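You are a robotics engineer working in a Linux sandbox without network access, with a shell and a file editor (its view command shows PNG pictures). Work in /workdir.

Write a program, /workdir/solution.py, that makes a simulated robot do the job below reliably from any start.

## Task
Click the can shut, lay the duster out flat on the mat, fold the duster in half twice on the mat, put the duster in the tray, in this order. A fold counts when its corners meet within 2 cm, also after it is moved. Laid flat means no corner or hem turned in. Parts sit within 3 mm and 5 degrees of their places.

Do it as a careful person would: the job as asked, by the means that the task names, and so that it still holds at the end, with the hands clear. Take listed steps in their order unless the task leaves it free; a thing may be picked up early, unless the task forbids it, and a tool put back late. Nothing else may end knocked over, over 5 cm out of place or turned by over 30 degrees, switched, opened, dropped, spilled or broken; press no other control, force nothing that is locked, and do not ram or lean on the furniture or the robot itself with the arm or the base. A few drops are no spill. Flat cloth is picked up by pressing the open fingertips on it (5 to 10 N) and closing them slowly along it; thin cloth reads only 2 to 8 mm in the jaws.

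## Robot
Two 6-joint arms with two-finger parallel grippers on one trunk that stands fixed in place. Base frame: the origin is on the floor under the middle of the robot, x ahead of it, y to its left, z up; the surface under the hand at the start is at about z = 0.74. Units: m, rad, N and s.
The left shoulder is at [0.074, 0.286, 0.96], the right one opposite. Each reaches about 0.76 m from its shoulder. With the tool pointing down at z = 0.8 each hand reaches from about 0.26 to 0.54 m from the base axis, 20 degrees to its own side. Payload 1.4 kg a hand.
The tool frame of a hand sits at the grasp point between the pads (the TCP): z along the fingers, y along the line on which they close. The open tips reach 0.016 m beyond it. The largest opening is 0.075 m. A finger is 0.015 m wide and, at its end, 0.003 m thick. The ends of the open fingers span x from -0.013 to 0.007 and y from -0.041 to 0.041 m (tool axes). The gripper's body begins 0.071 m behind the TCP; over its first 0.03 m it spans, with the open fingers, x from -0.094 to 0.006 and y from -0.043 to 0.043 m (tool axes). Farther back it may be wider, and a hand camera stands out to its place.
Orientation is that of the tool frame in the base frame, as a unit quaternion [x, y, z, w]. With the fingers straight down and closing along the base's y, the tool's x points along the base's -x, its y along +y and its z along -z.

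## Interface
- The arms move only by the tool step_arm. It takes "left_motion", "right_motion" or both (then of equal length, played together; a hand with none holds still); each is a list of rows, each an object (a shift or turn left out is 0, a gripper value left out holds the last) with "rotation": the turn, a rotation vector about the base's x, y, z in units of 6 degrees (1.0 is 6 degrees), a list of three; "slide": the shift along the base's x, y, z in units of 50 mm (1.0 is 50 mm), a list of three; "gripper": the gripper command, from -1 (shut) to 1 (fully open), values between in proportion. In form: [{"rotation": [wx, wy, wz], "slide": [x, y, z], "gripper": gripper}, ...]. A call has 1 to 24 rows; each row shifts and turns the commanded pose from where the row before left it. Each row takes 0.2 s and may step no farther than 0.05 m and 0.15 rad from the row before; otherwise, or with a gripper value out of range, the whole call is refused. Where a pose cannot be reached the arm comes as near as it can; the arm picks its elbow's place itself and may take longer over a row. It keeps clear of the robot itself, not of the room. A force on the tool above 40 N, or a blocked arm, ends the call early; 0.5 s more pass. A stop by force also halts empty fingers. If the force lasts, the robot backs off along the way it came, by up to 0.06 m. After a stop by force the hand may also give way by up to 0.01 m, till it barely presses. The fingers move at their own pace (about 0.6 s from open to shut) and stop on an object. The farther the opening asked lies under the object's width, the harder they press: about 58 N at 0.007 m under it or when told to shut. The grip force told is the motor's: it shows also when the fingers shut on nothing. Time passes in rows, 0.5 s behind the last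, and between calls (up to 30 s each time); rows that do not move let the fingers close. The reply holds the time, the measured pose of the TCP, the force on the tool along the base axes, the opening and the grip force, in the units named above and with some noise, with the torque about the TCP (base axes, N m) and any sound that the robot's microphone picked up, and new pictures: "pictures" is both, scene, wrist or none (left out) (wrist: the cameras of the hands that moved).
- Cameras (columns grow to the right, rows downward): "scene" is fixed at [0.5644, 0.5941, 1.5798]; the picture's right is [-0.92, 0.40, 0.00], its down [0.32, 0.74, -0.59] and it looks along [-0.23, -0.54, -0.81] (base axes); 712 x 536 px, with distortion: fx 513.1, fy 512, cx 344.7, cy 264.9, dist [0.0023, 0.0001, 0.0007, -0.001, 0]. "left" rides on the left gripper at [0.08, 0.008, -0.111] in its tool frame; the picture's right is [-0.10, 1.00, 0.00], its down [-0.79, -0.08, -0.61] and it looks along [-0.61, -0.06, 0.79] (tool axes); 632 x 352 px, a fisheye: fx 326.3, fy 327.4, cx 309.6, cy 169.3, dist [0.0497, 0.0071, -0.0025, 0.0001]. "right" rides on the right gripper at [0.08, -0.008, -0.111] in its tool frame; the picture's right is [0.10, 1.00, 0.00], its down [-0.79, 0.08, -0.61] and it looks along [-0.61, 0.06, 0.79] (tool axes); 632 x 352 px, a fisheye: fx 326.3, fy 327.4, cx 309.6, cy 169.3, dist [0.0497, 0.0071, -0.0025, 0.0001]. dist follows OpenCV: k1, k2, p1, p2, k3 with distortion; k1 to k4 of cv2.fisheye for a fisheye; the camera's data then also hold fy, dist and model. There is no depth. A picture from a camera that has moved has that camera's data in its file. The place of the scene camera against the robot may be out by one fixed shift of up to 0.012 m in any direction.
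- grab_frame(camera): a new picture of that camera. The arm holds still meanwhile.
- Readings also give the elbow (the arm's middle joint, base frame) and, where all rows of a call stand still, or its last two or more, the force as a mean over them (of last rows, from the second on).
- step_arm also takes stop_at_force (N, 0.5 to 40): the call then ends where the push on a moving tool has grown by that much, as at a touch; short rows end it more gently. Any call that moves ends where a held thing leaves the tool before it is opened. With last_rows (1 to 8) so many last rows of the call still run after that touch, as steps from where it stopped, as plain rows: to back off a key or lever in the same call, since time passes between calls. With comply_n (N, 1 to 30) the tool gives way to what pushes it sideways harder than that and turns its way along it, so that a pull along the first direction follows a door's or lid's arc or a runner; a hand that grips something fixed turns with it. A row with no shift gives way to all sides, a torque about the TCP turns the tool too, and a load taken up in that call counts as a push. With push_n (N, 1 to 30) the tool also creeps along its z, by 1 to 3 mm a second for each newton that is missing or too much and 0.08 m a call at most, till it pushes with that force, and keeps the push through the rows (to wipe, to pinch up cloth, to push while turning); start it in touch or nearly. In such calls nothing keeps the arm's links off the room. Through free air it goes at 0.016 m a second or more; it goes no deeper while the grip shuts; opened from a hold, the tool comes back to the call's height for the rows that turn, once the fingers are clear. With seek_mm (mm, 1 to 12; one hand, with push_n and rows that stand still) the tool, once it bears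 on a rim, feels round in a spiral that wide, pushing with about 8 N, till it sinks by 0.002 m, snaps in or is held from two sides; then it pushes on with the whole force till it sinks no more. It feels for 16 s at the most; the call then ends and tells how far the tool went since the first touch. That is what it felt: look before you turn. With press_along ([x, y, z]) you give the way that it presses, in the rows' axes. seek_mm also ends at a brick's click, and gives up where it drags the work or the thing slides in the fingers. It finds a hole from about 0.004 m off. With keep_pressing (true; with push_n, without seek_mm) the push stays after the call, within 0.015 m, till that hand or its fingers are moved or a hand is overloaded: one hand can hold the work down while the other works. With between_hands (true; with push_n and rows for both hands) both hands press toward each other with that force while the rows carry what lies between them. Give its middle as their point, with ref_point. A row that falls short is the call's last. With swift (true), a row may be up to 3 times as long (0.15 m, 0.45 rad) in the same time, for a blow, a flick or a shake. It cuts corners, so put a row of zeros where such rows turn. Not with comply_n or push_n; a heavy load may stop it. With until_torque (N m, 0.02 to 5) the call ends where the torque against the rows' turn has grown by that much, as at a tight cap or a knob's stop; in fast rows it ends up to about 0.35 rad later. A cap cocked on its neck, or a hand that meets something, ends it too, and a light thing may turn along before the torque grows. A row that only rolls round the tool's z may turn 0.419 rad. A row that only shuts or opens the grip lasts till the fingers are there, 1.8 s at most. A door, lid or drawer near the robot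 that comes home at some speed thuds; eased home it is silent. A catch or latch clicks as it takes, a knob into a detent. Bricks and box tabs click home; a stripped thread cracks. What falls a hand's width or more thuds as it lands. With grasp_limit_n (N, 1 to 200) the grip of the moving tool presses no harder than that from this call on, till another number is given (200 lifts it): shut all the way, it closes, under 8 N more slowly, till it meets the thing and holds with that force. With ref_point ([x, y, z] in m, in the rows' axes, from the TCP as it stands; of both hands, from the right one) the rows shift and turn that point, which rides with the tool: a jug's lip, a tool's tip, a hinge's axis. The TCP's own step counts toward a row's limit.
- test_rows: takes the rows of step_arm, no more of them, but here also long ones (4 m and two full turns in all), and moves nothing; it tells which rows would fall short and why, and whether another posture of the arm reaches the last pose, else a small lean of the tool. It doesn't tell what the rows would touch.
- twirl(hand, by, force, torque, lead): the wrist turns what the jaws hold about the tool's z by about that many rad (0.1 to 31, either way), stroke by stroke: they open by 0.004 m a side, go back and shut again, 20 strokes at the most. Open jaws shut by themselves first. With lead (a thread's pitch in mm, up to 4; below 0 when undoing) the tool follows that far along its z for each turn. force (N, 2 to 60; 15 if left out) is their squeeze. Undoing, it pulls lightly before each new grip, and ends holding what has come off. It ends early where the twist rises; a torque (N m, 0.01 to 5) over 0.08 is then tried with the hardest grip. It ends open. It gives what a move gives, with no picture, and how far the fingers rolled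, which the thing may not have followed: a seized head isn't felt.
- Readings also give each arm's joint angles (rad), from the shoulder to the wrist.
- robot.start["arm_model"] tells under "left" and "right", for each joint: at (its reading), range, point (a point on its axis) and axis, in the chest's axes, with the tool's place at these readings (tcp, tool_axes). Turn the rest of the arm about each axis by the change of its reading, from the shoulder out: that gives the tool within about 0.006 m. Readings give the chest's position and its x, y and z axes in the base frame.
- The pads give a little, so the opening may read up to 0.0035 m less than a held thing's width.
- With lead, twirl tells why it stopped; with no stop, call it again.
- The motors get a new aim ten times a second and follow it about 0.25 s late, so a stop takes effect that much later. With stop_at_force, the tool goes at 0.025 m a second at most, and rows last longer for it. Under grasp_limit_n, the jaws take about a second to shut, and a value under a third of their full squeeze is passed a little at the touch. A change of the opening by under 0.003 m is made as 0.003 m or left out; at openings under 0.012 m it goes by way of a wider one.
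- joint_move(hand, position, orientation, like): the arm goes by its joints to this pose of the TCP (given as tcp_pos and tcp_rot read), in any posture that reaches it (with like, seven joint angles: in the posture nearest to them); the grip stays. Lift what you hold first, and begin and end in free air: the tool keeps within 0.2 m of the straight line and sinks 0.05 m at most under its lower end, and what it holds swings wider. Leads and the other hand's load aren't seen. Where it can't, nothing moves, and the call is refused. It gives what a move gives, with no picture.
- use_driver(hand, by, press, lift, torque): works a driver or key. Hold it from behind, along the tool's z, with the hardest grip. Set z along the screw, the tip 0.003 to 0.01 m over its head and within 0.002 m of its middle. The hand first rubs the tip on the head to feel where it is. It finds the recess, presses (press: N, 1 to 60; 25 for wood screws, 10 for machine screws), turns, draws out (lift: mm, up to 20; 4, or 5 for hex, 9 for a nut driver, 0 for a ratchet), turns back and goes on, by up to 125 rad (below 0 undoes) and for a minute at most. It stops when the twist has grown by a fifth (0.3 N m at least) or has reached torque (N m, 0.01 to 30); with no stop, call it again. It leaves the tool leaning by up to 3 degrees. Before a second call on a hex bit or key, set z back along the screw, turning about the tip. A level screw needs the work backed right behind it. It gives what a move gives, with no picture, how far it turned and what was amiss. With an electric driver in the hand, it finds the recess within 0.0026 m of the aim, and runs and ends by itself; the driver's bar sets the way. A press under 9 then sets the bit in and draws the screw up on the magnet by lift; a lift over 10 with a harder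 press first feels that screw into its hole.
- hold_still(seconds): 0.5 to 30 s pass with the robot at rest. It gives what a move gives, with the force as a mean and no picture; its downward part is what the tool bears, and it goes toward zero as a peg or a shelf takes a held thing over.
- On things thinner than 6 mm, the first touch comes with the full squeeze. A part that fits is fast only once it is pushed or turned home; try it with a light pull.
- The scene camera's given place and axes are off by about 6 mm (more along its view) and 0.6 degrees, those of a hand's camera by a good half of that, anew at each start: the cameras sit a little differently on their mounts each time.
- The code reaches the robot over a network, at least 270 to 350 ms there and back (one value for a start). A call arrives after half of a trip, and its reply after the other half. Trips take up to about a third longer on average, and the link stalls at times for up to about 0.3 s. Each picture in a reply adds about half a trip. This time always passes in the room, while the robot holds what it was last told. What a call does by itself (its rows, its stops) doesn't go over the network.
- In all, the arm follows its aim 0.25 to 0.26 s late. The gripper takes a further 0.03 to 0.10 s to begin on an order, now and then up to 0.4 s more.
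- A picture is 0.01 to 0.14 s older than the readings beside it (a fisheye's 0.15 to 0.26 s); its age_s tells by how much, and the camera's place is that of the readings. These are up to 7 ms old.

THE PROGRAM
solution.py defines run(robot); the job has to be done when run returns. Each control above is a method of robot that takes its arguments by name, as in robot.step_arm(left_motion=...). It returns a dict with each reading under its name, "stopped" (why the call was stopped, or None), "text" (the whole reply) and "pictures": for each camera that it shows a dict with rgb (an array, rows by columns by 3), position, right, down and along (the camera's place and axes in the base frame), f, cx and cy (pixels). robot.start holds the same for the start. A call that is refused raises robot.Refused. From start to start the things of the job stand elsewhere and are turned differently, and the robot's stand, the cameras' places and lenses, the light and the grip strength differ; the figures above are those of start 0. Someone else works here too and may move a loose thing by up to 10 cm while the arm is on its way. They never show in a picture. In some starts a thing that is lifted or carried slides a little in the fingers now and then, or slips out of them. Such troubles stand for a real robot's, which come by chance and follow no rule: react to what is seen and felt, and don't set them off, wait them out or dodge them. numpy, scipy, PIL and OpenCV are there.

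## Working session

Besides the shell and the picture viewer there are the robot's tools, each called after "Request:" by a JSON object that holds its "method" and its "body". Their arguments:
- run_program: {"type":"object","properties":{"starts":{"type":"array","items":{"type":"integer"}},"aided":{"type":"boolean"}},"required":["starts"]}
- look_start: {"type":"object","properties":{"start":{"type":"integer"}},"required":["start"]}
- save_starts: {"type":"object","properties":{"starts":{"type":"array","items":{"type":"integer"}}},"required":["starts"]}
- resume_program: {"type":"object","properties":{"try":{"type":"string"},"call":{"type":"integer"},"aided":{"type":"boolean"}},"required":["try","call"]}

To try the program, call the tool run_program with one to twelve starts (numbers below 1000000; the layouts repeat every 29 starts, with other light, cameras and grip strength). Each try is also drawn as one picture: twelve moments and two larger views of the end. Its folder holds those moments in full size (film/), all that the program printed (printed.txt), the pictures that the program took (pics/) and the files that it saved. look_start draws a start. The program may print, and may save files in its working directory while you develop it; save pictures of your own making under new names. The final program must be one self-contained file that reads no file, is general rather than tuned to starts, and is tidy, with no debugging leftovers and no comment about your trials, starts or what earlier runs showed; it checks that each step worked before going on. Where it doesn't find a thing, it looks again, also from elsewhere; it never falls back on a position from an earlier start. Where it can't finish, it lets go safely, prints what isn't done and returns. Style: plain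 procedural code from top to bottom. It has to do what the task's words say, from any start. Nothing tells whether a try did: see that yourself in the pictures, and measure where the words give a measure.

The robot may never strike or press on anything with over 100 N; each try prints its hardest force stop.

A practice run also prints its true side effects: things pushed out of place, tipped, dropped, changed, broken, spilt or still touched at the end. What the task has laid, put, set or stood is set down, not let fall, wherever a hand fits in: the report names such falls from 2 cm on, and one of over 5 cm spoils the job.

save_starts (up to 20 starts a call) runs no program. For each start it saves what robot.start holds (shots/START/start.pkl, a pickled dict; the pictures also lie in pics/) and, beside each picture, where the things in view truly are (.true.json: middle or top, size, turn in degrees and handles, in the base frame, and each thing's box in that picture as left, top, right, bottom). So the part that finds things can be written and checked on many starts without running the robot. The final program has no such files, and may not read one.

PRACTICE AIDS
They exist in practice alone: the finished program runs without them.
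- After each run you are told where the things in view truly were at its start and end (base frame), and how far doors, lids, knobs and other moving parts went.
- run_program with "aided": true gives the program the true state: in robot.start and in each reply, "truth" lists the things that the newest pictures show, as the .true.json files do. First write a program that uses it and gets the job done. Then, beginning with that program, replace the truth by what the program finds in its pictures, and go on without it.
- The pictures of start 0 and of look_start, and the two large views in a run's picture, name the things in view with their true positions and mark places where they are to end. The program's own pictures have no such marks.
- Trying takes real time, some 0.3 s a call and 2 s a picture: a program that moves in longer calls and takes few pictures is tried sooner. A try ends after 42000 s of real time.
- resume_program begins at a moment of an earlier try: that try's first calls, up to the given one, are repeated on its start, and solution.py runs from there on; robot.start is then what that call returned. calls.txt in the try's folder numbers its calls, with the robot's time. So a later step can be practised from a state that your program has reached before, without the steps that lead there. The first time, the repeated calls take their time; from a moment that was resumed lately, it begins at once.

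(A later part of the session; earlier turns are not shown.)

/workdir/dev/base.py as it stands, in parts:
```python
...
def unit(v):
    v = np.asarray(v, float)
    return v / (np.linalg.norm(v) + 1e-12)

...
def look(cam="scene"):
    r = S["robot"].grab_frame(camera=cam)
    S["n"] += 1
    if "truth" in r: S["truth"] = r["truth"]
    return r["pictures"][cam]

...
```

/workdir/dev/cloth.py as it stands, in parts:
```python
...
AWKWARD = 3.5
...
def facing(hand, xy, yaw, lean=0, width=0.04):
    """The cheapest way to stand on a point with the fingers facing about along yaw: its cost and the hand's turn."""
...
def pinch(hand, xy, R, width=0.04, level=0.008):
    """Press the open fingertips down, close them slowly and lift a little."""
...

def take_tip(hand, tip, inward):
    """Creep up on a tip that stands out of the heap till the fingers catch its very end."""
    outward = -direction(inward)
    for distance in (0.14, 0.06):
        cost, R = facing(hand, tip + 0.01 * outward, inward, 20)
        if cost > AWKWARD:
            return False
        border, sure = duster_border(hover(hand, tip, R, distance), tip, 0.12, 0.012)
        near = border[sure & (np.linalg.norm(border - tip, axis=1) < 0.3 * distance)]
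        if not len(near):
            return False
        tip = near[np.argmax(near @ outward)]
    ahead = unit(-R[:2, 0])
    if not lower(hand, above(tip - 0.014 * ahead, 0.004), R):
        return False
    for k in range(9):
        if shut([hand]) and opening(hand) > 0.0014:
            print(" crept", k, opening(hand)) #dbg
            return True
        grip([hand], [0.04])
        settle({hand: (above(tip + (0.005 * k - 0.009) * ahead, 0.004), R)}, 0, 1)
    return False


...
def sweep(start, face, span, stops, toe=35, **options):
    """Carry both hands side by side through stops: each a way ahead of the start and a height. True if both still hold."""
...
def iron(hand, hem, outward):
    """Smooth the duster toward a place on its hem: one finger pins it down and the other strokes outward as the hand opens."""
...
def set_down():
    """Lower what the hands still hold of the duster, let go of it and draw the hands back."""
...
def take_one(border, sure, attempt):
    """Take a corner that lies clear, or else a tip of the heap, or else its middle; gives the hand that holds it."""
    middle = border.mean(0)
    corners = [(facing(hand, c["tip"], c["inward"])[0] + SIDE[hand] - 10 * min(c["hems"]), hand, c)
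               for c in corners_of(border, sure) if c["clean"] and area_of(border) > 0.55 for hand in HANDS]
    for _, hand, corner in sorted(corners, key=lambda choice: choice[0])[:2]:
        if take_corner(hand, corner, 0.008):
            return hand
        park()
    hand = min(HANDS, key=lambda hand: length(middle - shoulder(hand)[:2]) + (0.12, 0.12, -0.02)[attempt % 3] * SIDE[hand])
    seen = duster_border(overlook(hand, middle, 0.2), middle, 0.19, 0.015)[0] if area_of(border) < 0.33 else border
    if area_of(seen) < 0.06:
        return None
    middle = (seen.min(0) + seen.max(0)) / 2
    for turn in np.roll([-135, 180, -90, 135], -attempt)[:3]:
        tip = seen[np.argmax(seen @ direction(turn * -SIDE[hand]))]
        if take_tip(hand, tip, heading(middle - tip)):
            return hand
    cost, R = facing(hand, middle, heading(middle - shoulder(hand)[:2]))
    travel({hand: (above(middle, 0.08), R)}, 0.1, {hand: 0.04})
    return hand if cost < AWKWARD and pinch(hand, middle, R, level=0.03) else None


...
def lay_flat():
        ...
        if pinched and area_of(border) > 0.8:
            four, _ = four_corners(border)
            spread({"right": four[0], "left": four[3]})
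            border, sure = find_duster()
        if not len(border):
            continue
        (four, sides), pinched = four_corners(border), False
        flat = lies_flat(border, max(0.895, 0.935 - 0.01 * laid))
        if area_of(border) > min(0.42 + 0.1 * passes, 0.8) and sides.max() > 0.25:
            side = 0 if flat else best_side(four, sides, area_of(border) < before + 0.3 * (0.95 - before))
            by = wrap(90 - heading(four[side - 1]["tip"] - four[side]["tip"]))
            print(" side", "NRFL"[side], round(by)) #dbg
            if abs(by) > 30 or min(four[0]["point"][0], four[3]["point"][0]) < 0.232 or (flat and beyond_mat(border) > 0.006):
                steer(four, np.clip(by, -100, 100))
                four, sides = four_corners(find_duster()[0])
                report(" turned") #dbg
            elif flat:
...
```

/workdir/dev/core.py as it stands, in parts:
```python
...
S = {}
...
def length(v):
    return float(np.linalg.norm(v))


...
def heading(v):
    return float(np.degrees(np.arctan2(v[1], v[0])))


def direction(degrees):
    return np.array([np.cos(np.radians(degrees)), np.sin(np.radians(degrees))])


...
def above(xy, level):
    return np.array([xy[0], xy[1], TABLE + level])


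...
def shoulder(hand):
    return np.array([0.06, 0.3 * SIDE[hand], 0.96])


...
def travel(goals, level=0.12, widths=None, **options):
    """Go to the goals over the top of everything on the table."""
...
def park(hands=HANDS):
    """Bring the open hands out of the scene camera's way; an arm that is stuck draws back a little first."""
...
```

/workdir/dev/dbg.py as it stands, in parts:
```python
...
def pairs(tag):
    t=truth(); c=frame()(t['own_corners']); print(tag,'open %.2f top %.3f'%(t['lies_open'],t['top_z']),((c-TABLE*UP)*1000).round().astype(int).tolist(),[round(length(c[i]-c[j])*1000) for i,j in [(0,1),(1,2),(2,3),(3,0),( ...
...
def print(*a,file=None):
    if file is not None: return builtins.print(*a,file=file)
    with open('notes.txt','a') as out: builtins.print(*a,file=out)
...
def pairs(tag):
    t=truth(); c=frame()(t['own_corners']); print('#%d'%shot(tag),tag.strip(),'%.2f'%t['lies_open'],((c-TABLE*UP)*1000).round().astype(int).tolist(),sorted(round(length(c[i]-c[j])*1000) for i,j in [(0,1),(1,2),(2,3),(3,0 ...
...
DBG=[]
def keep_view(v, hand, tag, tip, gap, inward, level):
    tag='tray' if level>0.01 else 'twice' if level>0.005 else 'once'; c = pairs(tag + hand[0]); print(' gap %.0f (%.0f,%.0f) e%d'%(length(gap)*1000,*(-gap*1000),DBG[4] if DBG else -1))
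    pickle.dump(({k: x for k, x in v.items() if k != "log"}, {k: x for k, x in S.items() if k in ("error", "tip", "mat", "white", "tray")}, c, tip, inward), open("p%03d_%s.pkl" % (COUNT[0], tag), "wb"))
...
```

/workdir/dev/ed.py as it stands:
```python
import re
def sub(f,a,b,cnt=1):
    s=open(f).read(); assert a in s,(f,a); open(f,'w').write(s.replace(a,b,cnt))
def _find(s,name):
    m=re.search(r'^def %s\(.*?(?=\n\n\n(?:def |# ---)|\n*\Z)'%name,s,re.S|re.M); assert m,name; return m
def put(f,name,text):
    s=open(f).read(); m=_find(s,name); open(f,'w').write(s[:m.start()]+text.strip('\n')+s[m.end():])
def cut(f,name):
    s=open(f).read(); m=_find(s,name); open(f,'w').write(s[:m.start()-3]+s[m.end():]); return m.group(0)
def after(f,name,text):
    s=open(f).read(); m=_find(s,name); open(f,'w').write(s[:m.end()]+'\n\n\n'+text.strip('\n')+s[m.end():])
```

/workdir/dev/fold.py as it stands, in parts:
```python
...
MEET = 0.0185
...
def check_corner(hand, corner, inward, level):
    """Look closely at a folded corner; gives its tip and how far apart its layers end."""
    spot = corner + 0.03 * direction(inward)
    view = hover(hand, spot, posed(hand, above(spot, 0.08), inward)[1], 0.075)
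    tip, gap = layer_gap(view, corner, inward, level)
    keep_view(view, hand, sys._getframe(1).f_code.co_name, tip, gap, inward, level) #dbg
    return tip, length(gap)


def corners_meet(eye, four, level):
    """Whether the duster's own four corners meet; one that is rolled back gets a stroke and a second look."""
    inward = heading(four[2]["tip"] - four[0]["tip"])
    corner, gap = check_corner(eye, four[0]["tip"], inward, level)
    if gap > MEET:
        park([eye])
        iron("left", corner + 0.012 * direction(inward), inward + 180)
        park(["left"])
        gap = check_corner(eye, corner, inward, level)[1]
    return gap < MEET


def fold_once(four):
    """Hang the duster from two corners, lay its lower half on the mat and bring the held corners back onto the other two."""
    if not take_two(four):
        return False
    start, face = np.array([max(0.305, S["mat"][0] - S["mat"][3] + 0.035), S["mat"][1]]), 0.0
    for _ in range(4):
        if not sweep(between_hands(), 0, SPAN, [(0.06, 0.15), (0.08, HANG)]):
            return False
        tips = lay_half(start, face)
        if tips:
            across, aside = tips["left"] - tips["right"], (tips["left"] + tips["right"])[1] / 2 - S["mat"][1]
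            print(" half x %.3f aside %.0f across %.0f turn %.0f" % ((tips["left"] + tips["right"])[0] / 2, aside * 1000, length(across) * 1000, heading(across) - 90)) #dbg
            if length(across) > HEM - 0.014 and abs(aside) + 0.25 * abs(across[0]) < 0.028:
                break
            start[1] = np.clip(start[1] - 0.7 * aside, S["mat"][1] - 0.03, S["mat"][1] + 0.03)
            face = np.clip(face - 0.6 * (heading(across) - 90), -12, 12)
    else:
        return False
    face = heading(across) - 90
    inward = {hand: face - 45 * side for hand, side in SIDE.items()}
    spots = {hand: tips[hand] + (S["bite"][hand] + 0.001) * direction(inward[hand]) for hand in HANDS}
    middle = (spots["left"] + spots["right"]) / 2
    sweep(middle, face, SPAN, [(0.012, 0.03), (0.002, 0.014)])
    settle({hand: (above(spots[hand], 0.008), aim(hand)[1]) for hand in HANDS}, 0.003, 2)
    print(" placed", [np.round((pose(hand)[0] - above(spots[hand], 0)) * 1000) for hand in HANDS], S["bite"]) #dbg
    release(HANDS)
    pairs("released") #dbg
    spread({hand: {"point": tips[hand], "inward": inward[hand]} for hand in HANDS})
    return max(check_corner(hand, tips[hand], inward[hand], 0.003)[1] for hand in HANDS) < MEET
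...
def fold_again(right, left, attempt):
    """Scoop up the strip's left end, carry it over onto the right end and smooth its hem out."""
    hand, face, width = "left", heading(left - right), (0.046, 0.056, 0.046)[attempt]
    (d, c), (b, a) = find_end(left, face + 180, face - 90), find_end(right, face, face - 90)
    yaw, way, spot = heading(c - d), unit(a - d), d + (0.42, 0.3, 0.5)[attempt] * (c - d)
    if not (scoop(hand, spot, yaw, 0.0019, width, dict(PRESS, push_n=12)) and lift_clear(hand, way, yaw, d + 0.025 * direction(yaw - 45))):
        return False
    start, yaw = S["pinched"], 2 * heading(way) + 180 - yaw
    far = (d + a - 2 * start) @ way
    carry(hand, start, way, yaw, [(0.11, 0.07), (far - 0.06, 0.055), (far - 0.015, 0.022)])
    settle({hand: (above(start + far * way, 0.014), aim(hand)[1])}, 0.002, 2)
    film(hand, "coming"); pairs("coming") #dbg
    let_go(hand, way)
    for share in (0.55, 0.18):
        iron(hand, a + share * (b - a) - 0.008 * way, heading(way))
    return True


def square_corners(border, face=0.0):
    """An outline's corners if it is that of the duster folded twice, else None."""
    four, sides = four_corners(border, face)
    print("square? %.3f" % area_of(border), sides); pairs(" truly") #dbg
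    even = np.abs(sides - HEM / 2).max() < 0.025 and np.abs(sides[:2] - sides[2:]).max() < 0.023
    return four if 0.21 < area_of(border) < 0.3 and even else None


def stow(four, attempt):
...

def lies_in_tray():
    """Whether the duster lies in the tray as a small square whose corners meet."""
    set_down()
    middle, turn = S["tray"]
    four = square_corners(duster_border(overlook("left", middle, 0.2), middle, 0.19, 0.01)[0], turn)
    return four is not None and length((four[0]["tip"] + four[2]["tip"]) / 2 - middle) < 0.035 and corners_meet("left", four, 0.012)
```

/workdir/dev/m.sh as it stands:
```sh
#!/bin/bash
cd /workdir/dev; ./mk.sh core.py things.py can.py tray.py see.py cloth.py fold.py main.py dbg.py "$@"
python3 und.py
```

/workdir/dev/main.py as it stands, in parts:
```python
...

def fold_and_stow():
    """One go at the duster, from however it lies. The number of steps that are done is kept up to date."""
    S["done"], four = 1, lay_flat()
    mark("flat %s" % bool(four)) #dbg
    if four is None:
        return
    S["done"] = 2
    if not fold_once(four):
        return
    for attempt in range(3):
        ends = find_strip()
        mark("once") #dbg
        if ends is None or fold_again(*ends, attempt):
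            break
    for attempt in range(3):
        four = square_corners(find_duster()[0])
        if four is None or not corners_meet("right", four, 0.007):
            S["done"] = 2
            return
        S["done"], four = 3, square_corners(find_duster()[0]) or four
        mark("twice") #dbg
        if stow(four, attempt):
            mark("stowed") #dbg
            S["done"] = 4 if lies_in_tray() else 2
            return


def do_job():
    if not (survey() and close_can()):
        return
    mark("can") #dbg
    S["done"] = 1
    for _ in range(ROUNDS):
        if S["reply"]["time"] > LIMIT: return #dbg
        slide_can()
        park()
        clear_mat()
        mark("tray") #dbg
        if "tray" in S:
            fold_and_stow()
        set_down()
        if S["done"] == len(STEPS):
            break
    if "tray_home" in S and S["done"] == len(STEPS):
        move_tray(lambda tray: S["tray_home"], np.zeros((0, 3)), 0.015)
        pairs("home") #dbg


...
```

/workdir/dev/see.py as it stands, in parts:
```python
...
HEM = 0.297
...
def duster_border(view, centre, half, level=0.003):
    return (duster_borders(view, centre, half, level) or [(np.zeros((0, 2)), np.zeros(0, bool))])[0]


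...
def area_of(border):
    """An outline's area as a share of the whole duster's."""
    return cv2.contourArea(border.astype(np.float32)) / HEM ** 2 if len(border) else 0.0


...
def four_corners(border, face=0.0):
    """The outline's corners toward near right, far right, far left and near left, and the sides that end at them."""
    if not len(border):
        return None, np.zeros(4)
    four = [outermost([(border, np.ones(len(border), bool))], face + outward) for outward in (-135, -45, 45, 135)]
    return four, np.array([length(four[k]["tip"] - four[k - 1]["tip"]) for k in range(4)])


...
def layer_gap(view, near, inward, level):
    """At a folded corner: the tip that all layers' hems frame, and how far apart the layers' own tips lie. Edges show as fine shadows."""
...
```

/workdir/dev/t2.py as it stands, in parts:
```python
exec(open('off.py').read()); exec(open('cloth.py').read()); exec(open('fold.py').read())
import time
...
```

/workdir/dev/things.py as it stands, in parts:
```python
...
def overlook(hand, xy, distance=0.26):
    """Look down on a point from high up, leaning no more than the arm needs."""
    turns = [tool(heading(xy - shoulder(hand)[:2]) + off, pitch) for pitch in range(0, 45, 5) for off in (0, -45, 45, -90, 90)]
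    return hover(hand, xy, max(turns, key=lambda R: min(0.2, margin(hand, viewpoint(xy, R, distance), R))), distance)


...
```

View /workdir/tmp/a.png

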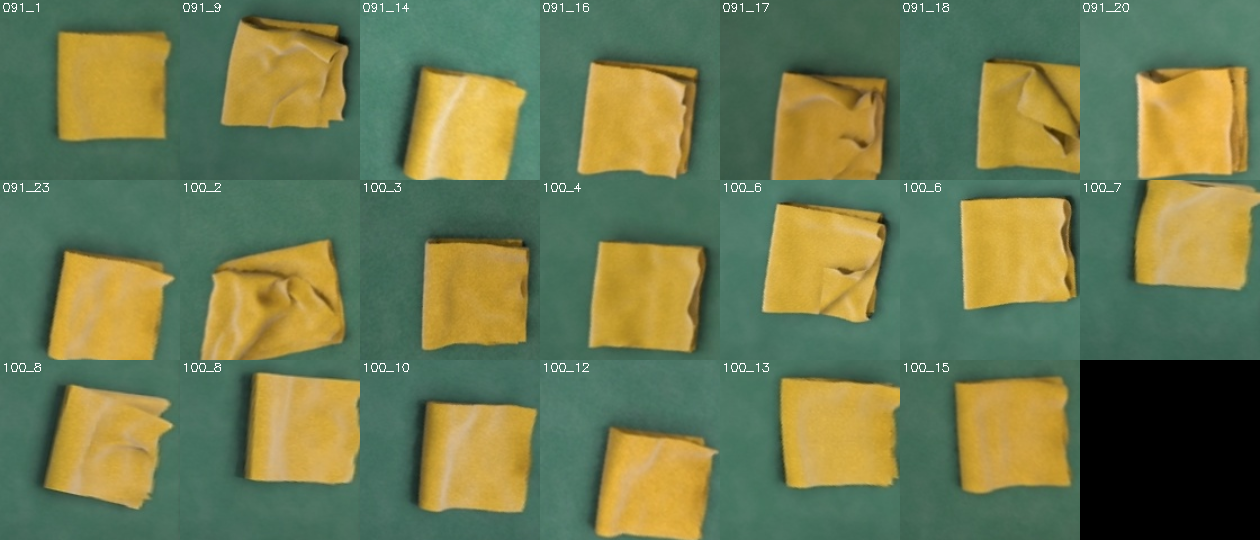

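```bash
cd /workdir/dev && python3 - <<'E'
exec(open('ed.py').read())
sub('fold.py','''    keep_view(view, hand, sys._getframe(1).f_code.co_name, tip, gap, inward, level) #dbg
    return tip, length(gap)''','''    keep_view(view, hand, sys._getframe(1).f_code.co_name, *layer_gap(view, corner, inward, level), inward, level) #dbg
    return layer_gap(view, corner, inward, level)''')
sub('fold.py','''    tip, gap = layer_gap(view, corner, inward, level)
''','')
sub('dbg.py',"print(' gap %.0f (%.0f,%.0f) e%d'%(length(gap)*1000,*(-gap*1000),DBG[4] if DBG else -1))","print(' gap %.0f e%d'%(gap*1000,DBG[4] if DBG else -1))")
put('fold.py','corners_meet','''
def corners_meet(four):
    """Whether the duster's own four corners meet on the mat; one that is rolled back gets two strokes and a second look."""
    inward = heading(four[2]["tip"] - four[0]["tip"])
    corner, gap = check_corner("right", four[0]["tip"], inward, 0.007)
    if gap > MEET:
        park(["right"])
        for back in (0.05, 0.012):
            iron("left", corner + back * direction(inward), inward + 180)
        park(["left"])
        gap = check_corner("right", corner, inward, 0.007)[1]
    return gap < MEET
''')
sub('fold.py','''    for _ in range(4):
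        if not sweep(between''','''    for attempt in range(4):
        if not sweep(between''')
sub('fold.py','length(across) > HEM - 0.014 and','length(across) > HEM - 0.014 - 0.006 * attempt and')
sub('fold.py','(S["bite"][hand] + 0.001) * direction(inward[hand]) for','S["bite"][hand] * direction(inward[hand]) - 0.002 * direction(face) for')
sub('fold.py','''    yaw, way, spot = heading(c - d), unit(a - d), d + (0.42, 0.3, 0.5)[attempt] * (c - d)
''','''    goal = a + 0.007 * direction(face + 25)
    yaw, way, spot = heading(c - d), unit(goal - d), d + (0.42, 0.3, 0.5)[attempt] * (c - d)
''')
sub('fold.py','far = (d + a - 2 * start) @ way','far = (d + goal - 2 * start) @ way')
sub('fold.py','''carry it over onto the right end and smooth its hem out."""''','''carry it over to just short of the right end and smooth its hem out."""''')
put('fold.py','square_corners','''
def square_corners(border, face=0.0):
    """An outline's corners if it is that of the duster folded twice, else None."""
    print("square? %.3f" % area_of(border), np.array(cv2.minAreaRect(border.astype(np.float32))[1]) if len(border) else [0]); pairs(" truly") #dbg
    if 0.21 < area_of(border) < 0.3 and all(0.13 < side < 0.18 for side in cv2.minAreaRect(border.astype(np.float32))[1]):
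        return four_corners(border, face)[0]
    return None
''')
put('fold.py','lies_in_tray','''
def lies_in_tray(limit):
    """Whether the duster lies in the tray as a small square whose corners meet within the limit."""
    set_down()
    middle, turn = S["tray"]
    four = square_corners(duster_border(overlook("left", middle, 0.2), middle, 0.19, 0.01)[0], turn)
    return (four is not None and length((four[0]["tip"] + four[2]["tip"]) / 2 - middle) < 0.035
            and check_corner("left", four[0]["tip"], heading(four[2]["tip"] - four[0]["tip"]), 0.012)[1] < limit)
''')
sub('main.py','corners_meet("right", four, 0.007)','corners_meet(four)')
sub('main.py','def fold_and_stow():','def fold_and_stow(limit):')
sub('main.py','lies_in_tray()','lies_in_tray(limit)')
sub('main.py','    for _ in range(ROUNDS):','    for attempt in range(ROUNDS):')
sub('main.py','            fold_and_stow()','            fold_and_stow(min(0.015 + 0.001 * attempt, MEET))')
sub('cloth.py','min(0.42 + 0.1 * passes, 0.8)','min(0.56 + 0.07 * passes, 0.8)')
after('cloth.py','take_tip','''
def take_patch(hand, xy, level):
    """Pinch up whatever lies on top at a point."""
    cost, R = facing(hand, xy, heading(xy - shoulder(hand)[:2]))
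    travel({hand: (above(xy, 0.08), R)}, 0.1, {hand: 0.04})
    return cost < AWKWARD and pinch(hand, xy, R, level=level)
''')
sub('cloth.py','''    cost, R = facing(hand, middle, heading(middle - shoulder(hand)[:2]))
    travel({hand: (above(middle, 0.08), R)}, 0.1, {hand: 0.04})
    return hand if cost < AWKWARD and pinch(hand, middle, R, level=0.03) else None''','''    return hand if take_patch(hand, middle, 0.03) else None''')
sub('cloth.py','''    middle = border.mean(0)
    corners''','''    middle = border.mean(0)
    if length(middle - S["tray"][0]) < 0.08:
        tip = border[np.argmax(border @ direction(-135))]
        return "left" if any(take_patch("left", tip + inside * unit(middle - tip), 0.02) for inside in (0.045, 0.07, 0.1)) else None
    corners''')
E
cat e48.py; grep -n "==" ../runs/100_start3/notes.txt ../runs/100_start6/notes.txt ../runs/100_start10/notes.txt| cut -c9-70; grep -E "check_corner|hover<check" ../runs/100_start6/log.txt | cut -c1-60; cat callat.sh; ls ../runs/100_start10
```

```text
V={}; LIMIT=9999; ROUNDS=1
def setup(): pass
def roles_strip():
    c=true_corners(); o=np.argsort(c[:,1]); r=sorted(o[:2],key=lambda i:c[i,2]); l=sorted(o[2:],key=lambda i:-c[i,2]); S['roles']=r+l
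def run(robot):
    restore(robot, "091_start%d" % startno()); park(); S["tray"]=search_tray(); roles_strip()
    globals().update(lay_flat=lambda:1, fold_once=lambda four:True)
    fold_and_stow(); print(S["done"])
100_start3/notes.txt:4:== can t=78
100_start3/notes.txt:5:== tray t=120
100_start3/notes.txt:18:== flat True t=278
100_start3/notes.txt:39:== tray t=393
100_start3/notes.txt:63:== flat True t=707
100_start3/notes.txt:86:== tray t=827
100_start3/notes.txt:110:== flat True t=1110
100_start3/notes.txt:131:== once t=1229
100_start3/notes.txt:144:== twice t=1317
100_start3/notes.txt:148:== stowed t=1368
100_start6/notes.txt:4:== can t=82
100_start6/notes.txt:5:== tray t=110
100_start6/notes.txt:18:== flat True t=254
100_start6/notes.txt:34:== once t=344
100_start6/notes.txt:47:== tray t=460
100_start6/notes.txt:84:== flat True t=989
100_start6/notes.txt:100:== once t=1076
100_start6/notes.txt:113:== twice t=1162
100_start6/notes.txt:117:== stowed t=1206
100_start10/notes.txt:4:== can t=83
100_start10/notes.txt:5:== tray t=125
100_start10/notes.txt:18:== flat True t=289
100_start10/notes.txt:34:== once t=372
100_start10/notes.txt:47:== twice t=452
100_start10/notes.txt:51:== stowed t=494
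#!/bin/bash
awk -v t=$2 '$2>=t-3 && $2<=t+3' /workdir/runs/$1/calls.txt | tr '\n' ';'; echo
calls.txt
film.png
log.txt
notes.txt
p006_once.pkl
p007_once.pkl
p016_twice.pkl
p023_tray.pkl
printed.txt
s001_truly_t=127_0.25.jpg
s002_hang_0.16.jpg
s003_wedge_0.47.jpg
s004_truly_t=289_0.96.jpg
s005_released.jpg
s006_oncel.jpg
s007_oncer.jpg
s008_truly.jpg
s012_lifted.jpg
s014_coming.jpg
s015_truly.jpg
s016_twicer.jpg
s017_truly.jpg
s020_scooped.jpg
s021_rim.jpg
s022_truly.jpg
s023_trayl.jpg
s024_home.jpg
settle.txt
solution.py
state.pkl
w009_r-3.3.jpg
w010_o6.5.jpg
w011_lift.jpg
w013_coming.jpg
w018_r-4.0.jpg
w019_o4.6.jpg
```

```bash
cd /workdir/dev && printf 'V={}; LIMIT=1700; ROUNDS=5\ndef setup(): pass\n' > e51.py && ./m.sh e51.py
```

```text
dups ['play', 'fold_once', 'report', 'pairs']
shadow cloth in layer_gap
undefined run {'refusal'}
```

Request:
{"method": "run_program", "body": {"starts": [29,30,34,38,40,43,45,50,51,54,55,57], "aided": true}}

```text
start 29: the program ran to its end; ended at 1822 s after 813 calls; force stops 0; side effects: none; picture: runs/101_start29/film.png
truly, at the start (base frame, m): wax can middle [0.321, -0.156, 0.759], turned -100.0 degrees; wax can lid middle [0.328, -0.326, 0.746], turned 99.0 degrees; duster middle [0.478, -0.141, 0.76], its own corners [[0.409, -0.117, 0.741], [0.409, -0.22, 0.752], [0.515, -0.112, 0.741], [0.473, -0.033, 0.742]], 24% lying open; mat top [0.41, 0.055, 0.74], turned -90.0 degrees; tray top [0.426, 0.296, 0.744], turned -91.0 degrees; crayon middle [0.321, -0.411, 0.748], turned -20.0 degrees; tray middle [0.426, 0.296, 0.755], turned -91.0 degrees
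truly, at the end (base frame, m): wax can middle [0.324, -0.165, 0.759], turned -98.0 degrees; wax can lid middle [0.324, -0.165, 0.777], turned 126.0 degrees; duster middle [0.4, 0.062, 0.744], its own corners [[0.534, 0.213, 0.741], [0.251, 0.19, 0.747], [0.256, -0.079, 0.752], [0.533, -0.074, 0.754]], 90% lying open; mat top [0.41, 0.055, 0.74], turned -90.0 degrees; tray top [0.425, 0.375, 0.744], turned -90.0 degrees; crayon middle [0.321, -0.411, 0.748], turned -20.0 degrees; tray middle [0.425, 0.375, 0.755], turned -90.0 degrees; blue shorts middle [0.425, -0.675, 0.766], its own corners (two of the hem, then the upper outer ends) [[0.453, -0.598, 0.741], [0.461, -0.775, 0.741], [0.42, -0.664, 0.761], [0.45, -0.655, 0.768]], the middle of its top edge [0.465, -0.604, 0.765], 21% lying open

start 30: the program ran to its end; ended at 606 s after 275 calls; force stops 0; side effects: none; picture: runs/101_start30/film.png
truly, at the start (base frame, m): wax can middle [0.304, -0.135, 0.759], turned 50.0 degrees; wax can lid middle [0.271, -0.26, 0.746], turned -110.0 degrees; duster middle [0.491, -0.223, 0.758], its own corners [[0.411, -0.182, 0.741], [0.413, -0.289, 0.749], [0.54, -0.182, 0.742], [0.506, -0.112, 0.741]], 25% lying open; mat top [0.41, 0.055, 0.74], turned -90.0 degrees; tray top [0.461, 0.342, 0.744], turned -100.0 degrees; crayon middle [0.321, -0.411, 0.748], turned -20.0 degrees; tray middle [0.461, 0.342, 0.755], turned -100.0 degrees; blue shorts middle [0.425, -0.675, 0.766], its own corners (two of the hem, then the upper outer ends) [[0.453, -0.598, 0.741], [0.461, -0.775, 0.741], [0.42, -0.664, 0.761], [0.45, -0.655, 0.768]], the middle of its top edge [0.465, -0.604, 0.765], 21% lying open
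truly, at the end (base frame, m): wax can middle [0.306, -0.163, 0.759], turned 51.0 degrees; wax can lid middle [0.306, -0.163, 0.777], turned -86.0 degrees; duster middle [0.456, 0.33, 0.749], its own corners [[0.396, 0.254, 0.755], [0.401, 0.252, 0.749], [0.393, 0.252, 0.749], [0.395, 0.256, 0.759]], 25% lying open; mat top [0.41, 0.055, 0.74], turned -90.0 degrees; tray top [0.459, 0.343, 0.744], turned -100.0 degrees; crayon middle [0.321, -0.411, 0.748], turned -20.0 degrees; tray middle [0.459, 0.343, 0.755], turned -100.0 degrees; blue shorts middle [0.425, -0.675, 0.766], its own corners (two of the hem, then the upper outer ends) [[0.453, -0.598, 0.741], [0.461, -0.775, 0.741], [0.42, -0.664, 0.761], [0.45, -0.655, 0.768]], the middle of its top edge [0.465, -0.604, 0.765], 21% lying open

start 34: the program ran to its end; ended at 1786 s after 781 calls; force stops 0; side effects: none; picture: runs/101_start34/film.png
truly, at the start (base frame, m): wax can middle [0.385, -0.018, 0.759], turned 49.0 degrees; wax can lid middle [0.328, -0.136, 0.746], turned 102.0 degrees; duster middle [0.566, -0.032, 0.761], its own corners [[0.52, 0.029, 0.741], [0.477, -0.042, 0.762], [0.624, -0.02, 0.742], [0.635, 0.037, 0.754]], 22% lying open; mat top [0.46, 0.205, 0.74], turned -90.0 degrees; tray top [0.529, 0.399, 0.744], turned -69.0 degrees; blue shorts middle [0.475, -0.525, 0.766], its own corners (two of the hem, then the upper outer ends) [[0.503, -0.448, 0.741], [0.511, -0.625, 0.741], [0.47, -0.514, 0.761], [0.5, -0.505, 0.768]], the middle of its top edge [0.515, -0.454, 0.765], 21% lying open; crayon middle [0.371, -0.261, 0.748], turned -20.0 degrees
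truly, at the end (base frame, m): wax can middle [0.385, -0.018, 0.759], turned 49.0 degrees; wax can lid middle [0.385, -0.018, 0.777], turned 109.0 degrees; duster middle [0.382, 0.185, 0.745], its own corners [[0.302, 0.07, 0.741], [0.316, 0.335, 0.743], [0.301, 0.318, 0.748], [0.34, 0.043, 0.76]], 50% lying open; mat top [0.46, 0.205, 0.74], turned -90.0 degrees; tray top [0.5, 0.517, 0.744], turned -92.0 degrees; crayon middle [0.371, -0.261, 0.748], turned -20.0 degrees; blue shorts middle [0.475, -0.525, 0.766], its own corners (two of the hem, then the upper outer ends) [[0.503, -0.448, 0.741], [0.511, -0.625, 0.741], [0.47, -0.514, 0.761], [0.5, -0.505, 0.768]], the middle of its top edge [0.515, -0.454, 0.765], 21% lying open; tray middle [0.5, 0.517, 0.755], turned -92.0 degrees

start 38: the program ran to its end; ended at 598 s after 240 calls; force stops 0; side effects: none; picture: runs/101_start38/film.png
truly, at the start (base frame, m): wax can middle [0.284, -0.077, 0.759], turned -150.0 degrees; wax can lid middle [0.306, -0.19, 0.746], turned 112.0 degrees; duster middle [0.526, -0.128, 0.76], its own corners [[0.459, -0.054, 0.741], [0.436, -0.139, 0.758], [0.61, -0.125, 0.741], [0.548, -0.051, 0.741]], 24% lying open; mat top [0.41, 0.155, 0.74], turned -90.0 degrees; tray top [0.449, 0.411, 0.744], turned -73.0 degrees; crayon middle [0.322, -0.311, 0.748], turned -20.0 degrees
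truly, at the end (base frame, m): wax can middle [0.259, -0.099, 0.759], turned -141.0 degrees; wax can lid middle [0.259, -0.099, 0.786], turned -12.0 degrees; duster middle [0.526, -0.128, 0.76], its own corners [[0.459, -0.054, 0.741], [0.436, -0.139, 0.758], [0.61, -0.125, 0.741], [0.548, -0.051, 0.741]], 24% lying open; mat top [0.41, 0.155, 0.74], turned -90.0 degrees; tray top [0.449, 0.411, 0.744], turned -73.0 degrees; crayon middle [0.322, -0.311, 0.748], turned -20.0 degrees; tray middle [0.449, 0.411, 0.755], turned -73.0 degrees

start 40: the program ran to its end; ended at 419 s after 172 calls; force stops 0; side effects: none; picture: runs/101_start40/film.png
truly, at the start (base frame, m): wax can middle [0.387, -0.15, 0.759], turned 86.0 degrees; wax can lid middle [0.495, -0.271, 0.746], turned -38.0 degrees; duster middle [0.513, -0.088, 0.757], its own corners [[0.421, -0.098, 0.741], [0.456, -0.155, 0.756], [0.541, -0.003, 0.741], [0.478, -0.008, 0.741]], 22% lying open; mat top [0.46, 0.105, 0.74], turned -90.0 degrees; tray top [0.502, 0.306, 0.744], turned -107.0 degrees; crayon middle [0.371, -0.361, 0.748], turned -20.0 degrees; blue shorts middle [0.475, -0.625, 0.766], its own corners (two of the hem, then the upper outer ends) [[0.503, -0.548, 0.741], [0.511, -0.725, 0.741], [0.47, -0.614, 0.761], [0.5, -0.605, 0.768]], the middle of its top edge [0.515, -0.554, 0.765], 21% lying open; tray middle [0.502, 0.306, 0.755], turned -107.0 degrees
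truly, at the end (base frame, m): wax can middle [0.387, -0.15, 0.759], turned 86.0 degrees; wax can lid middle [0.401, -0.318, 0.746], turned -35.0 degrees; duster middle [0.513, -0.088, 0.757], its own corners [[0.421, -0.098, 0.741], [0.456, -0.155, 0.756], [0.541, -0.003, 0.741], [0.478, -0.008, 0.741]], 22% lying open; mat top [0.46, 0.105, 0.74], turned -90.0 degrees; tray top [0.502, 0.306, 0.744], turned -107.0 degrees; crayon middle [0.371, -0.361, 0.748], turned -20.0 degrees; blue shorts middle [0.475, -0.625, 0.766], its own corners (two of the hem, then the upper outer ends) [[0.503, -0.548, 0.741], [0.511, -0.725, 0.741], [0.47, -0.614, 0.761], [0.5, -0.605, 0.768]], the middle of its top edge [0.515, -0.554, 0.765], 21% lying open; tray middle [0.502, 0.306, 0.755], turned -107.0 degrees

start 43: the program ran to its end; ended at 670 s after 311 calls; force stops 0; side effects: none; picture: runs/101_start43/film.png
truly, at the start (base frame, m): wax can middle [0.288, -0.114, 0.759], turned -30.0 degrees; wax can lid middle [0.381, -0.11, 0.746], turned -24.0 degrees; duster middle [0.557, -0.148, 0.761], its own corners [[0.466, -0.124, 0.741], [0.483, -0.217, 0.752], [0.633, -0.094, 0.741], [0.585, -0.048, 0.758]], 22% lying open; mat top [0.46, 0.105, 0.74], turned -90.0 degrees; tray top [0.396, 0.301, 0.744], turned -91.0 degrees; crayon middle [0.371, -0.361, 0.748], turned -20.0 degrees; tray middle [0.396, 0.301, 0.755], turned -91.0 degrees
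truly, at the end (base frame, m): wax can middle [0.289, -0.115, 0.759], turned -30.0 degrees; wax can lid middle [0.289, -0.115, 0.777], turned -47.0 degrees; duster middle [0.402, 0.28, 0.749], its own corners [[0.362, 0.194, 0.758], [0.348, 0.198, 0.751], [0.351, 0.196, 0.746], [0.354, 0.201, 0.761]], 25% lying open; mat top [0.46, 0.105, 0.74], turned -90.0 degrees; tray top [0.398, 0.295, 0.744], turned -90.0 degrees; crayon middle [0.371, -0.361, 0.748], turned -20.0 degrees; tray middle [0.398, 0.295, 0.755], turned -90.0 degrees; blue shorts middle [0.475, -0.625, 0.766], its own corners (two of the hem, then the upper outer ends) [[0.503, -0.548, 0.741], [0.511, -0.725, 0.741], [0.47, -0.614, 0.761], [0.5, -0.605, 0.768]], the middle of its top edge [0.515, -0.554, 0.765], 21% lying open

start 45: the program ran to its end; ended at 1784 s after 784 calls; force stops 0; side effects: none; picture: runs/101_start45/film.png
truly, at the start (base frame, m): wax can middle [0.38, -0.133, 0.759], turned 4.0 degrees; wax can lid middle [0.343, -0.285, 0.746], turned 61.0 degrees; duster middle [0.525, -0.232, 0.756], its own corners [[0.46, -0.195, 0.741], [0.428, -0.286, 0.751], [0.578, -0.216, 0.741], [0.534, -0.131, 0.741]], 29% lying open; mat top [0.46, 0.055, 0.74], turned -90.0 degrees; tray top [0.555, 0.282, 0.744], turned -115.0 degrees; crayon middle [0.371, -0.411, 0.748], turned -20.0 degrees; tray middle [0.555, 0.282, 0.755], turned -115.0 degrees
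truly, at the end (base frame, m): wax can middle [0.383, -0.166, 0.759], turned 5.0 degrees; wax can lid middle [0.383, -0.166, 0.777], turned 73.0 degrees; duster middle [0.416, 0.084, 0.745], its own corners [[0.296, -0.08, 0.748], [0.316, 0.174, 0.748], [0.524, 0.257, 0.747], [0.577, -0.023, 0.741]], 87% lying open; mat top [0.46, 0.055, 0.74], turned -90.0 degrees; tray top [0.513, 0.373, 0.744], turned -89.0 degrees; crayon middle [0.371, -0.411, 0.748], turned -20.0 degrees; tray middle [0.513, 0.373, 0.755], turned -89.0 degrees; blue shorts middle [0.475, -0.675, 0.766], its own corners (two of the hem, then the upper outer ends) [[0.503, -0.598, 0.741], [0.511, -0.775, 0.741], [0.47, -0.664, 0.761], [0.5, -0.655, 0.768]], the middle of its top edge [0.515, -0.604, 0.765], 21% lying open

start 50: the program ran to its end; ended at 504 s after 241 calls; force stops 0; side effects: none; picture: runs/101_start50/film.png
truly, at the start (base frame, m): wax can middle [0.376, -0.226, 0.759], turned 168.0 degrees; wax can lid middle [0.322, -0.085, 0.746], turned -122.0 degrees; duster middle [0.544, -0.151, 0.762], its own corners [[0.505, -0.119, 0.741], [0.457, -0.181, 0.756], [0.578, -0.111, 0.757], [0.607, -0.052, 0.745]], 21% lying open; mat top [0.41, 0.155, 0.74], turned -90.0 degrees; tray top [0.441, 0.404, 0.744], turned -129.0 degrees; crayon middle [0.321, -0.311, 0.748], turned -20.0 degrees; blue shorts middle [0.425, -0.575, 0.766], its own corners (two of the hem, then the upper outer ends) [[0.453, -0.498, 0.741], [0.461, -0.675, 0.741], [0.42, -0.564, 0.761], [0.45, -0.555, 0.768]], the middle of its top edge [0.465, -0.504, 0.765], 21% lying open; tray middle [0.441, 0.404, 0.755], turned -129.0 degrees
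truly, at the end (base frame, m): wax can middle [0.374, -0.225, 0.759], turned 167.0 degrees; wax can lid middle [0.374, -0.225, 0.777], turned -153.0 degrees; duster middle [0.435, 0.395, 0.749], its own corners [[0.345, 0.358, 0.756], [0.343, 0.366, 0.747], [0.341, 0.368, 0.745], [0.342, 0.368, 0.755]], 25% lying open; mat top [0.41, 0.155, 0.74], turned -90.0 degrees; tray top [0.442, 0.406, 0.744], turned -128.0 degrees; crayon middle [0.321, -0.311, 0.748], turned -20.0 degrees; tray middle [0.442, 0.406, 0.755], turned -128.0 degrees; blue shorts middle [0.425, -0.575, 0.766], its own corners (two of the hem, then the upper outer ends) [[0.453, -0.498, 0.741], [0.461, -0.675, 0.741], [0.42, -0.564, 0.761], [0.45, -0.555, 0.768]], the middle of its top edge [0.465, -0.504, 0.765], 21% lying open

start 51: the program ran to its end; ended at 797 s after 368 calls; force stops 0; side effects: none; picture: runs/101_start51/film.png
truly, at the start (base frame, m): wax can middle [0.406, -0.088, 0.759], turned 66.0 degrees; wax can lid middle [0.335, -0.253, 0.746], turned -135.0 degrees; duster middle [0.525, -0.137, 0.759], its own corners [[0.47, -0.1, 0.741], [0.438, -0.184, 0.763], [0.589, -0.113, 0.741], [0.549, -0.025, 0.743]], 25% lying open; mat top [0.46, 0.105, 0.74], turned -90.0 degrees; tray top [0.492, 0.333, 0.744], turned -110.0 degrees; crayon middle [0.371, -0.361, 0.748], turned -20.0 degrees; blue shorts middle [0.475, -0.625, 0.766], its own corners (two of the hem, then the upper outer ends) [[0.503, -0.548, 0.741], [0.511, -0.725, 0.741], [0.47, -0.614, 0.761], [0.5, -0.605, 0.768]], the middle of its top edge [0.515, -0.554, 0.765], 21% lying open; tray middle [0.492, 0.333, 0.755], turned -110.0 degrees
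truly, at the end (base frame, m): wax can middle [0.408, -0.113, 0.759], turned 66.0 degrees; wax can lid middle [0.408, -0.113, 0.777], turned -137.0 degrees; duster middle [0.494, 0.325, 0.749], its own corners [[0.425, 0.26, 0.747], [0.433, 0.257, 0.77], [0.427, 0.264, 0.766], [0.425, 0.255, 0.745]], 25% lying open; mat top [0.46, 0.105, 0.74], turned -90.0 degrees; tray top [0.5, 0.333, 0.744], turned -111.0 degrees; tray middle [0.5, 0.333, 0.755], turned -111.0 degrees; crayon middle [0.371, -0.361, 0.748], turned -20.0 degrees; blue shorts middle [0.475, -0.625, 0.766], its own corners (two of the hem, then the upper outer ends) [[0.503, -0.548, 0.741], [0.511, -0.725, 0.741], [0.47, -0.614, 0.761], [0.5, -0.605, 0.768]], the middle of its top edge [0.515, -0.554, 0.765], 21% lying open

start 54: the program ran to its end; ended at 1884 s after 815 calls; force stops 0; side effects: none; picture: runs/101_start54/film.png
truly, at the start (base frame, m): wax can middle [0.404, -0.12, 0.759], turned 11.0 degrees; wax can lid middle [0.319, -0.197, 0.746], turned 72.0 degrees; duster middle [0.549, -0.21, 0.759], its own corners [[0.487, -0.192, 0.741], [0.477, -0.282, 0.752], [0.594, -0.165, 0.744], [0.561, -0.095, 0.744]], 25% lying open; mat top [0.46, 0.105, 0.74], turned -90.0 degrees; tray top [0.425, 0.307, 0.744], turned -79.0 degrees; crayon middle [0.371, -0.361, 0.748], turned -20.0 degrees; tray middle [0.425, 0.307, 0.755], turned -79.0 degrees
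truly, at the end (base frame, m): wax can middle [0.403, -0.121, 0.759], turned 10.0 degrees; wax can lid middle [0.403, -0.121, 0.777], turned 80.0 degrees; duster middle [0.37, 0.147, 0.745], its own corners [[0.365, -0.017, 0.747], [0.282, 0.257, 0.764], [0.515, 0.29, 0.748], [0.322, 0.166, 0.749]], 45% lying open; mat top [0.46, 0.105, 0.74], turned -90.0 degrees; tray top [0.421, 0.426, 0.744], turned -90.0 degrees; crayon middle [0.371, -0.361, 0.748], turned -20.0 degrees; tray middle [0.421, 0.426, 0.755], turned -90.0 degrees; blue shorts middle [0.475, -0.625, 0.766], its own corners (two of the hem, then the upper outer ends) [[0.503, -0.548, 0.741], [0.511, -0.725, 0.741], [0.47, -0.614, 0.761], [0.5, -0.605, 0.768]], the middle of its top edge [0.515, -0.554, 0.765], 21% lying open

start 55: the program ran to its end; ended at 749 s after 340 calls; force stops 0; side effects: none; picture: runs/101_start55/film.png
truly, at the start (base frame, m): wax can middle [0.322, -0.033, 0.759], turned 123.0 degrees; wax can lid middle [0.417, -0.166, 0.746], turned 133.0 degrees; duster middle [0.557, -0.016, 0.76], its own corners [[0.5, 0.012, 0.741], [0.481, -0.077, 0.749], [0.591, 0.024, 0.75], [0.57, 0.087, 0.742]], 23% lying open; mat top [0.46, 0.205, 0.74], turned -90.0 degrees; tray top [0.44, 0.409, 0.744], turned -108.0 degrees; blue shorts middle [0.475, -0.525, 0.766], its own corners (two of the hem, then the upper outer ends) [[0.503, -0.448, 0.741], [0.511, -0.625, 0.741], [0.471, -0.514, 0.761], [0.5, -0.504, 0.768]], the middle of its top edge [0.516, -0.453, 0.765], 21% lying open; crayon middle [0.372, -0.261, 0.748], turned -20.0 degrees; tray middle [0.44, 0.409, 0.755], turned -108.0 degrees
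truly, at the end (base frame, m): wax can middle [0.32, -0.035, 0.759], turned 124.0 degrees; wax can lid middle [0.32, -0.035, 0.777], turned 161.0 degrees; duster middle [0.444, 0.41, 0.748], its own corners [[0.378, 0.335, 0.754], [0.377, 0.337, 0.745], [0.375, 0.346, 0.753], [0.383, 0.333, 0.759]], 26% lying open; mat top [0.46, 0.205, 0.74], turned -90.0 degrees; tray top [0.44, 0.413, 0.744], turned -107.0 degrees; tray middle [0.44, 0.413, 0.755], turned -107.0 degrees; crayon middle [0.372, -0.261, 0.748], turned -20.0 degrees; blue shorts middle [0.475, -0.525, 0.766], its own corners (two of the hem, then the upper outer ends) [[0.503, -0.448, 0.741], [0.511, -0.625, 0.741], [0.471, -0.514, 0.761], [0.5, -0.504, 0.768]], the middle of its top edge [0.516, -0.453, 0.765], 21% lying open

start 57: the program ran to its end; ended at 1717 s after 886 calls; force stops 0; side effects: none; picture: runs/101_start57/film.png
truly, at the start (base frame, m): wax can middle [0.283, -0.196, 0.759], turned -30.0 degrees; wax can lid middle [0.217, -0.286, 0.746], turned 5.0 degrees; duster middle [0.442, -0.257, 0.759], its own corners [[0.388, -0.241, 0.741], [0.372, -0.327, 0.752], [0.493, -0.225, 0.742], [0.449, -0.146, 0.744]], 24% lying open; mat top [0.36, 0.005, 0.74], turned -90.0 degrees; tray top [0.429, 0.245, 0.744], turned -64.0 degrees; crayon middle [0.272, -0.461, 0.748], turned -20.0 degrees; tray middle [0.429, 0.245, 0.755], turned -64.0 degrees
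truly, at the end (base frame, m): wax can middle [0.288, -0.215, 0.759], turned -30.0 degrees; wax can lid middle [0.288, -0.215, 0.777], turned 50.0 degrees; duster middle [0.415, 0.008, 0.742], its own corners [[0.261, -0.133, 0.742], [0.558, -0.141, 0.741], [0.564, 0.151, 0.741], [0.272, 0.154, 0.741]], 99% lying open; mat top [0.36, 0.005, 0.74], turned -90.0 degrees; tray top [0.431, 0.325, 0.744], turned -90.0 degrees; crayon middle [0.272, -0.461, 0.748], turned -20.0 degrees; tray middle [0.431, 0.325, 0.755], turned -90.0 degrees; blue shorts middle [0.375, -0.725, 0.766], its own corners (two of the hem, then the upper outer ends) [[0.403, -0.648, 0.741], [0.411, -0.825, 0.741], [0.371, -0.714, 0.761], [0.4, -0.704, 0.768]], the middle of its top edge [0.416, -0.653, 0.765], 21% lying open
```

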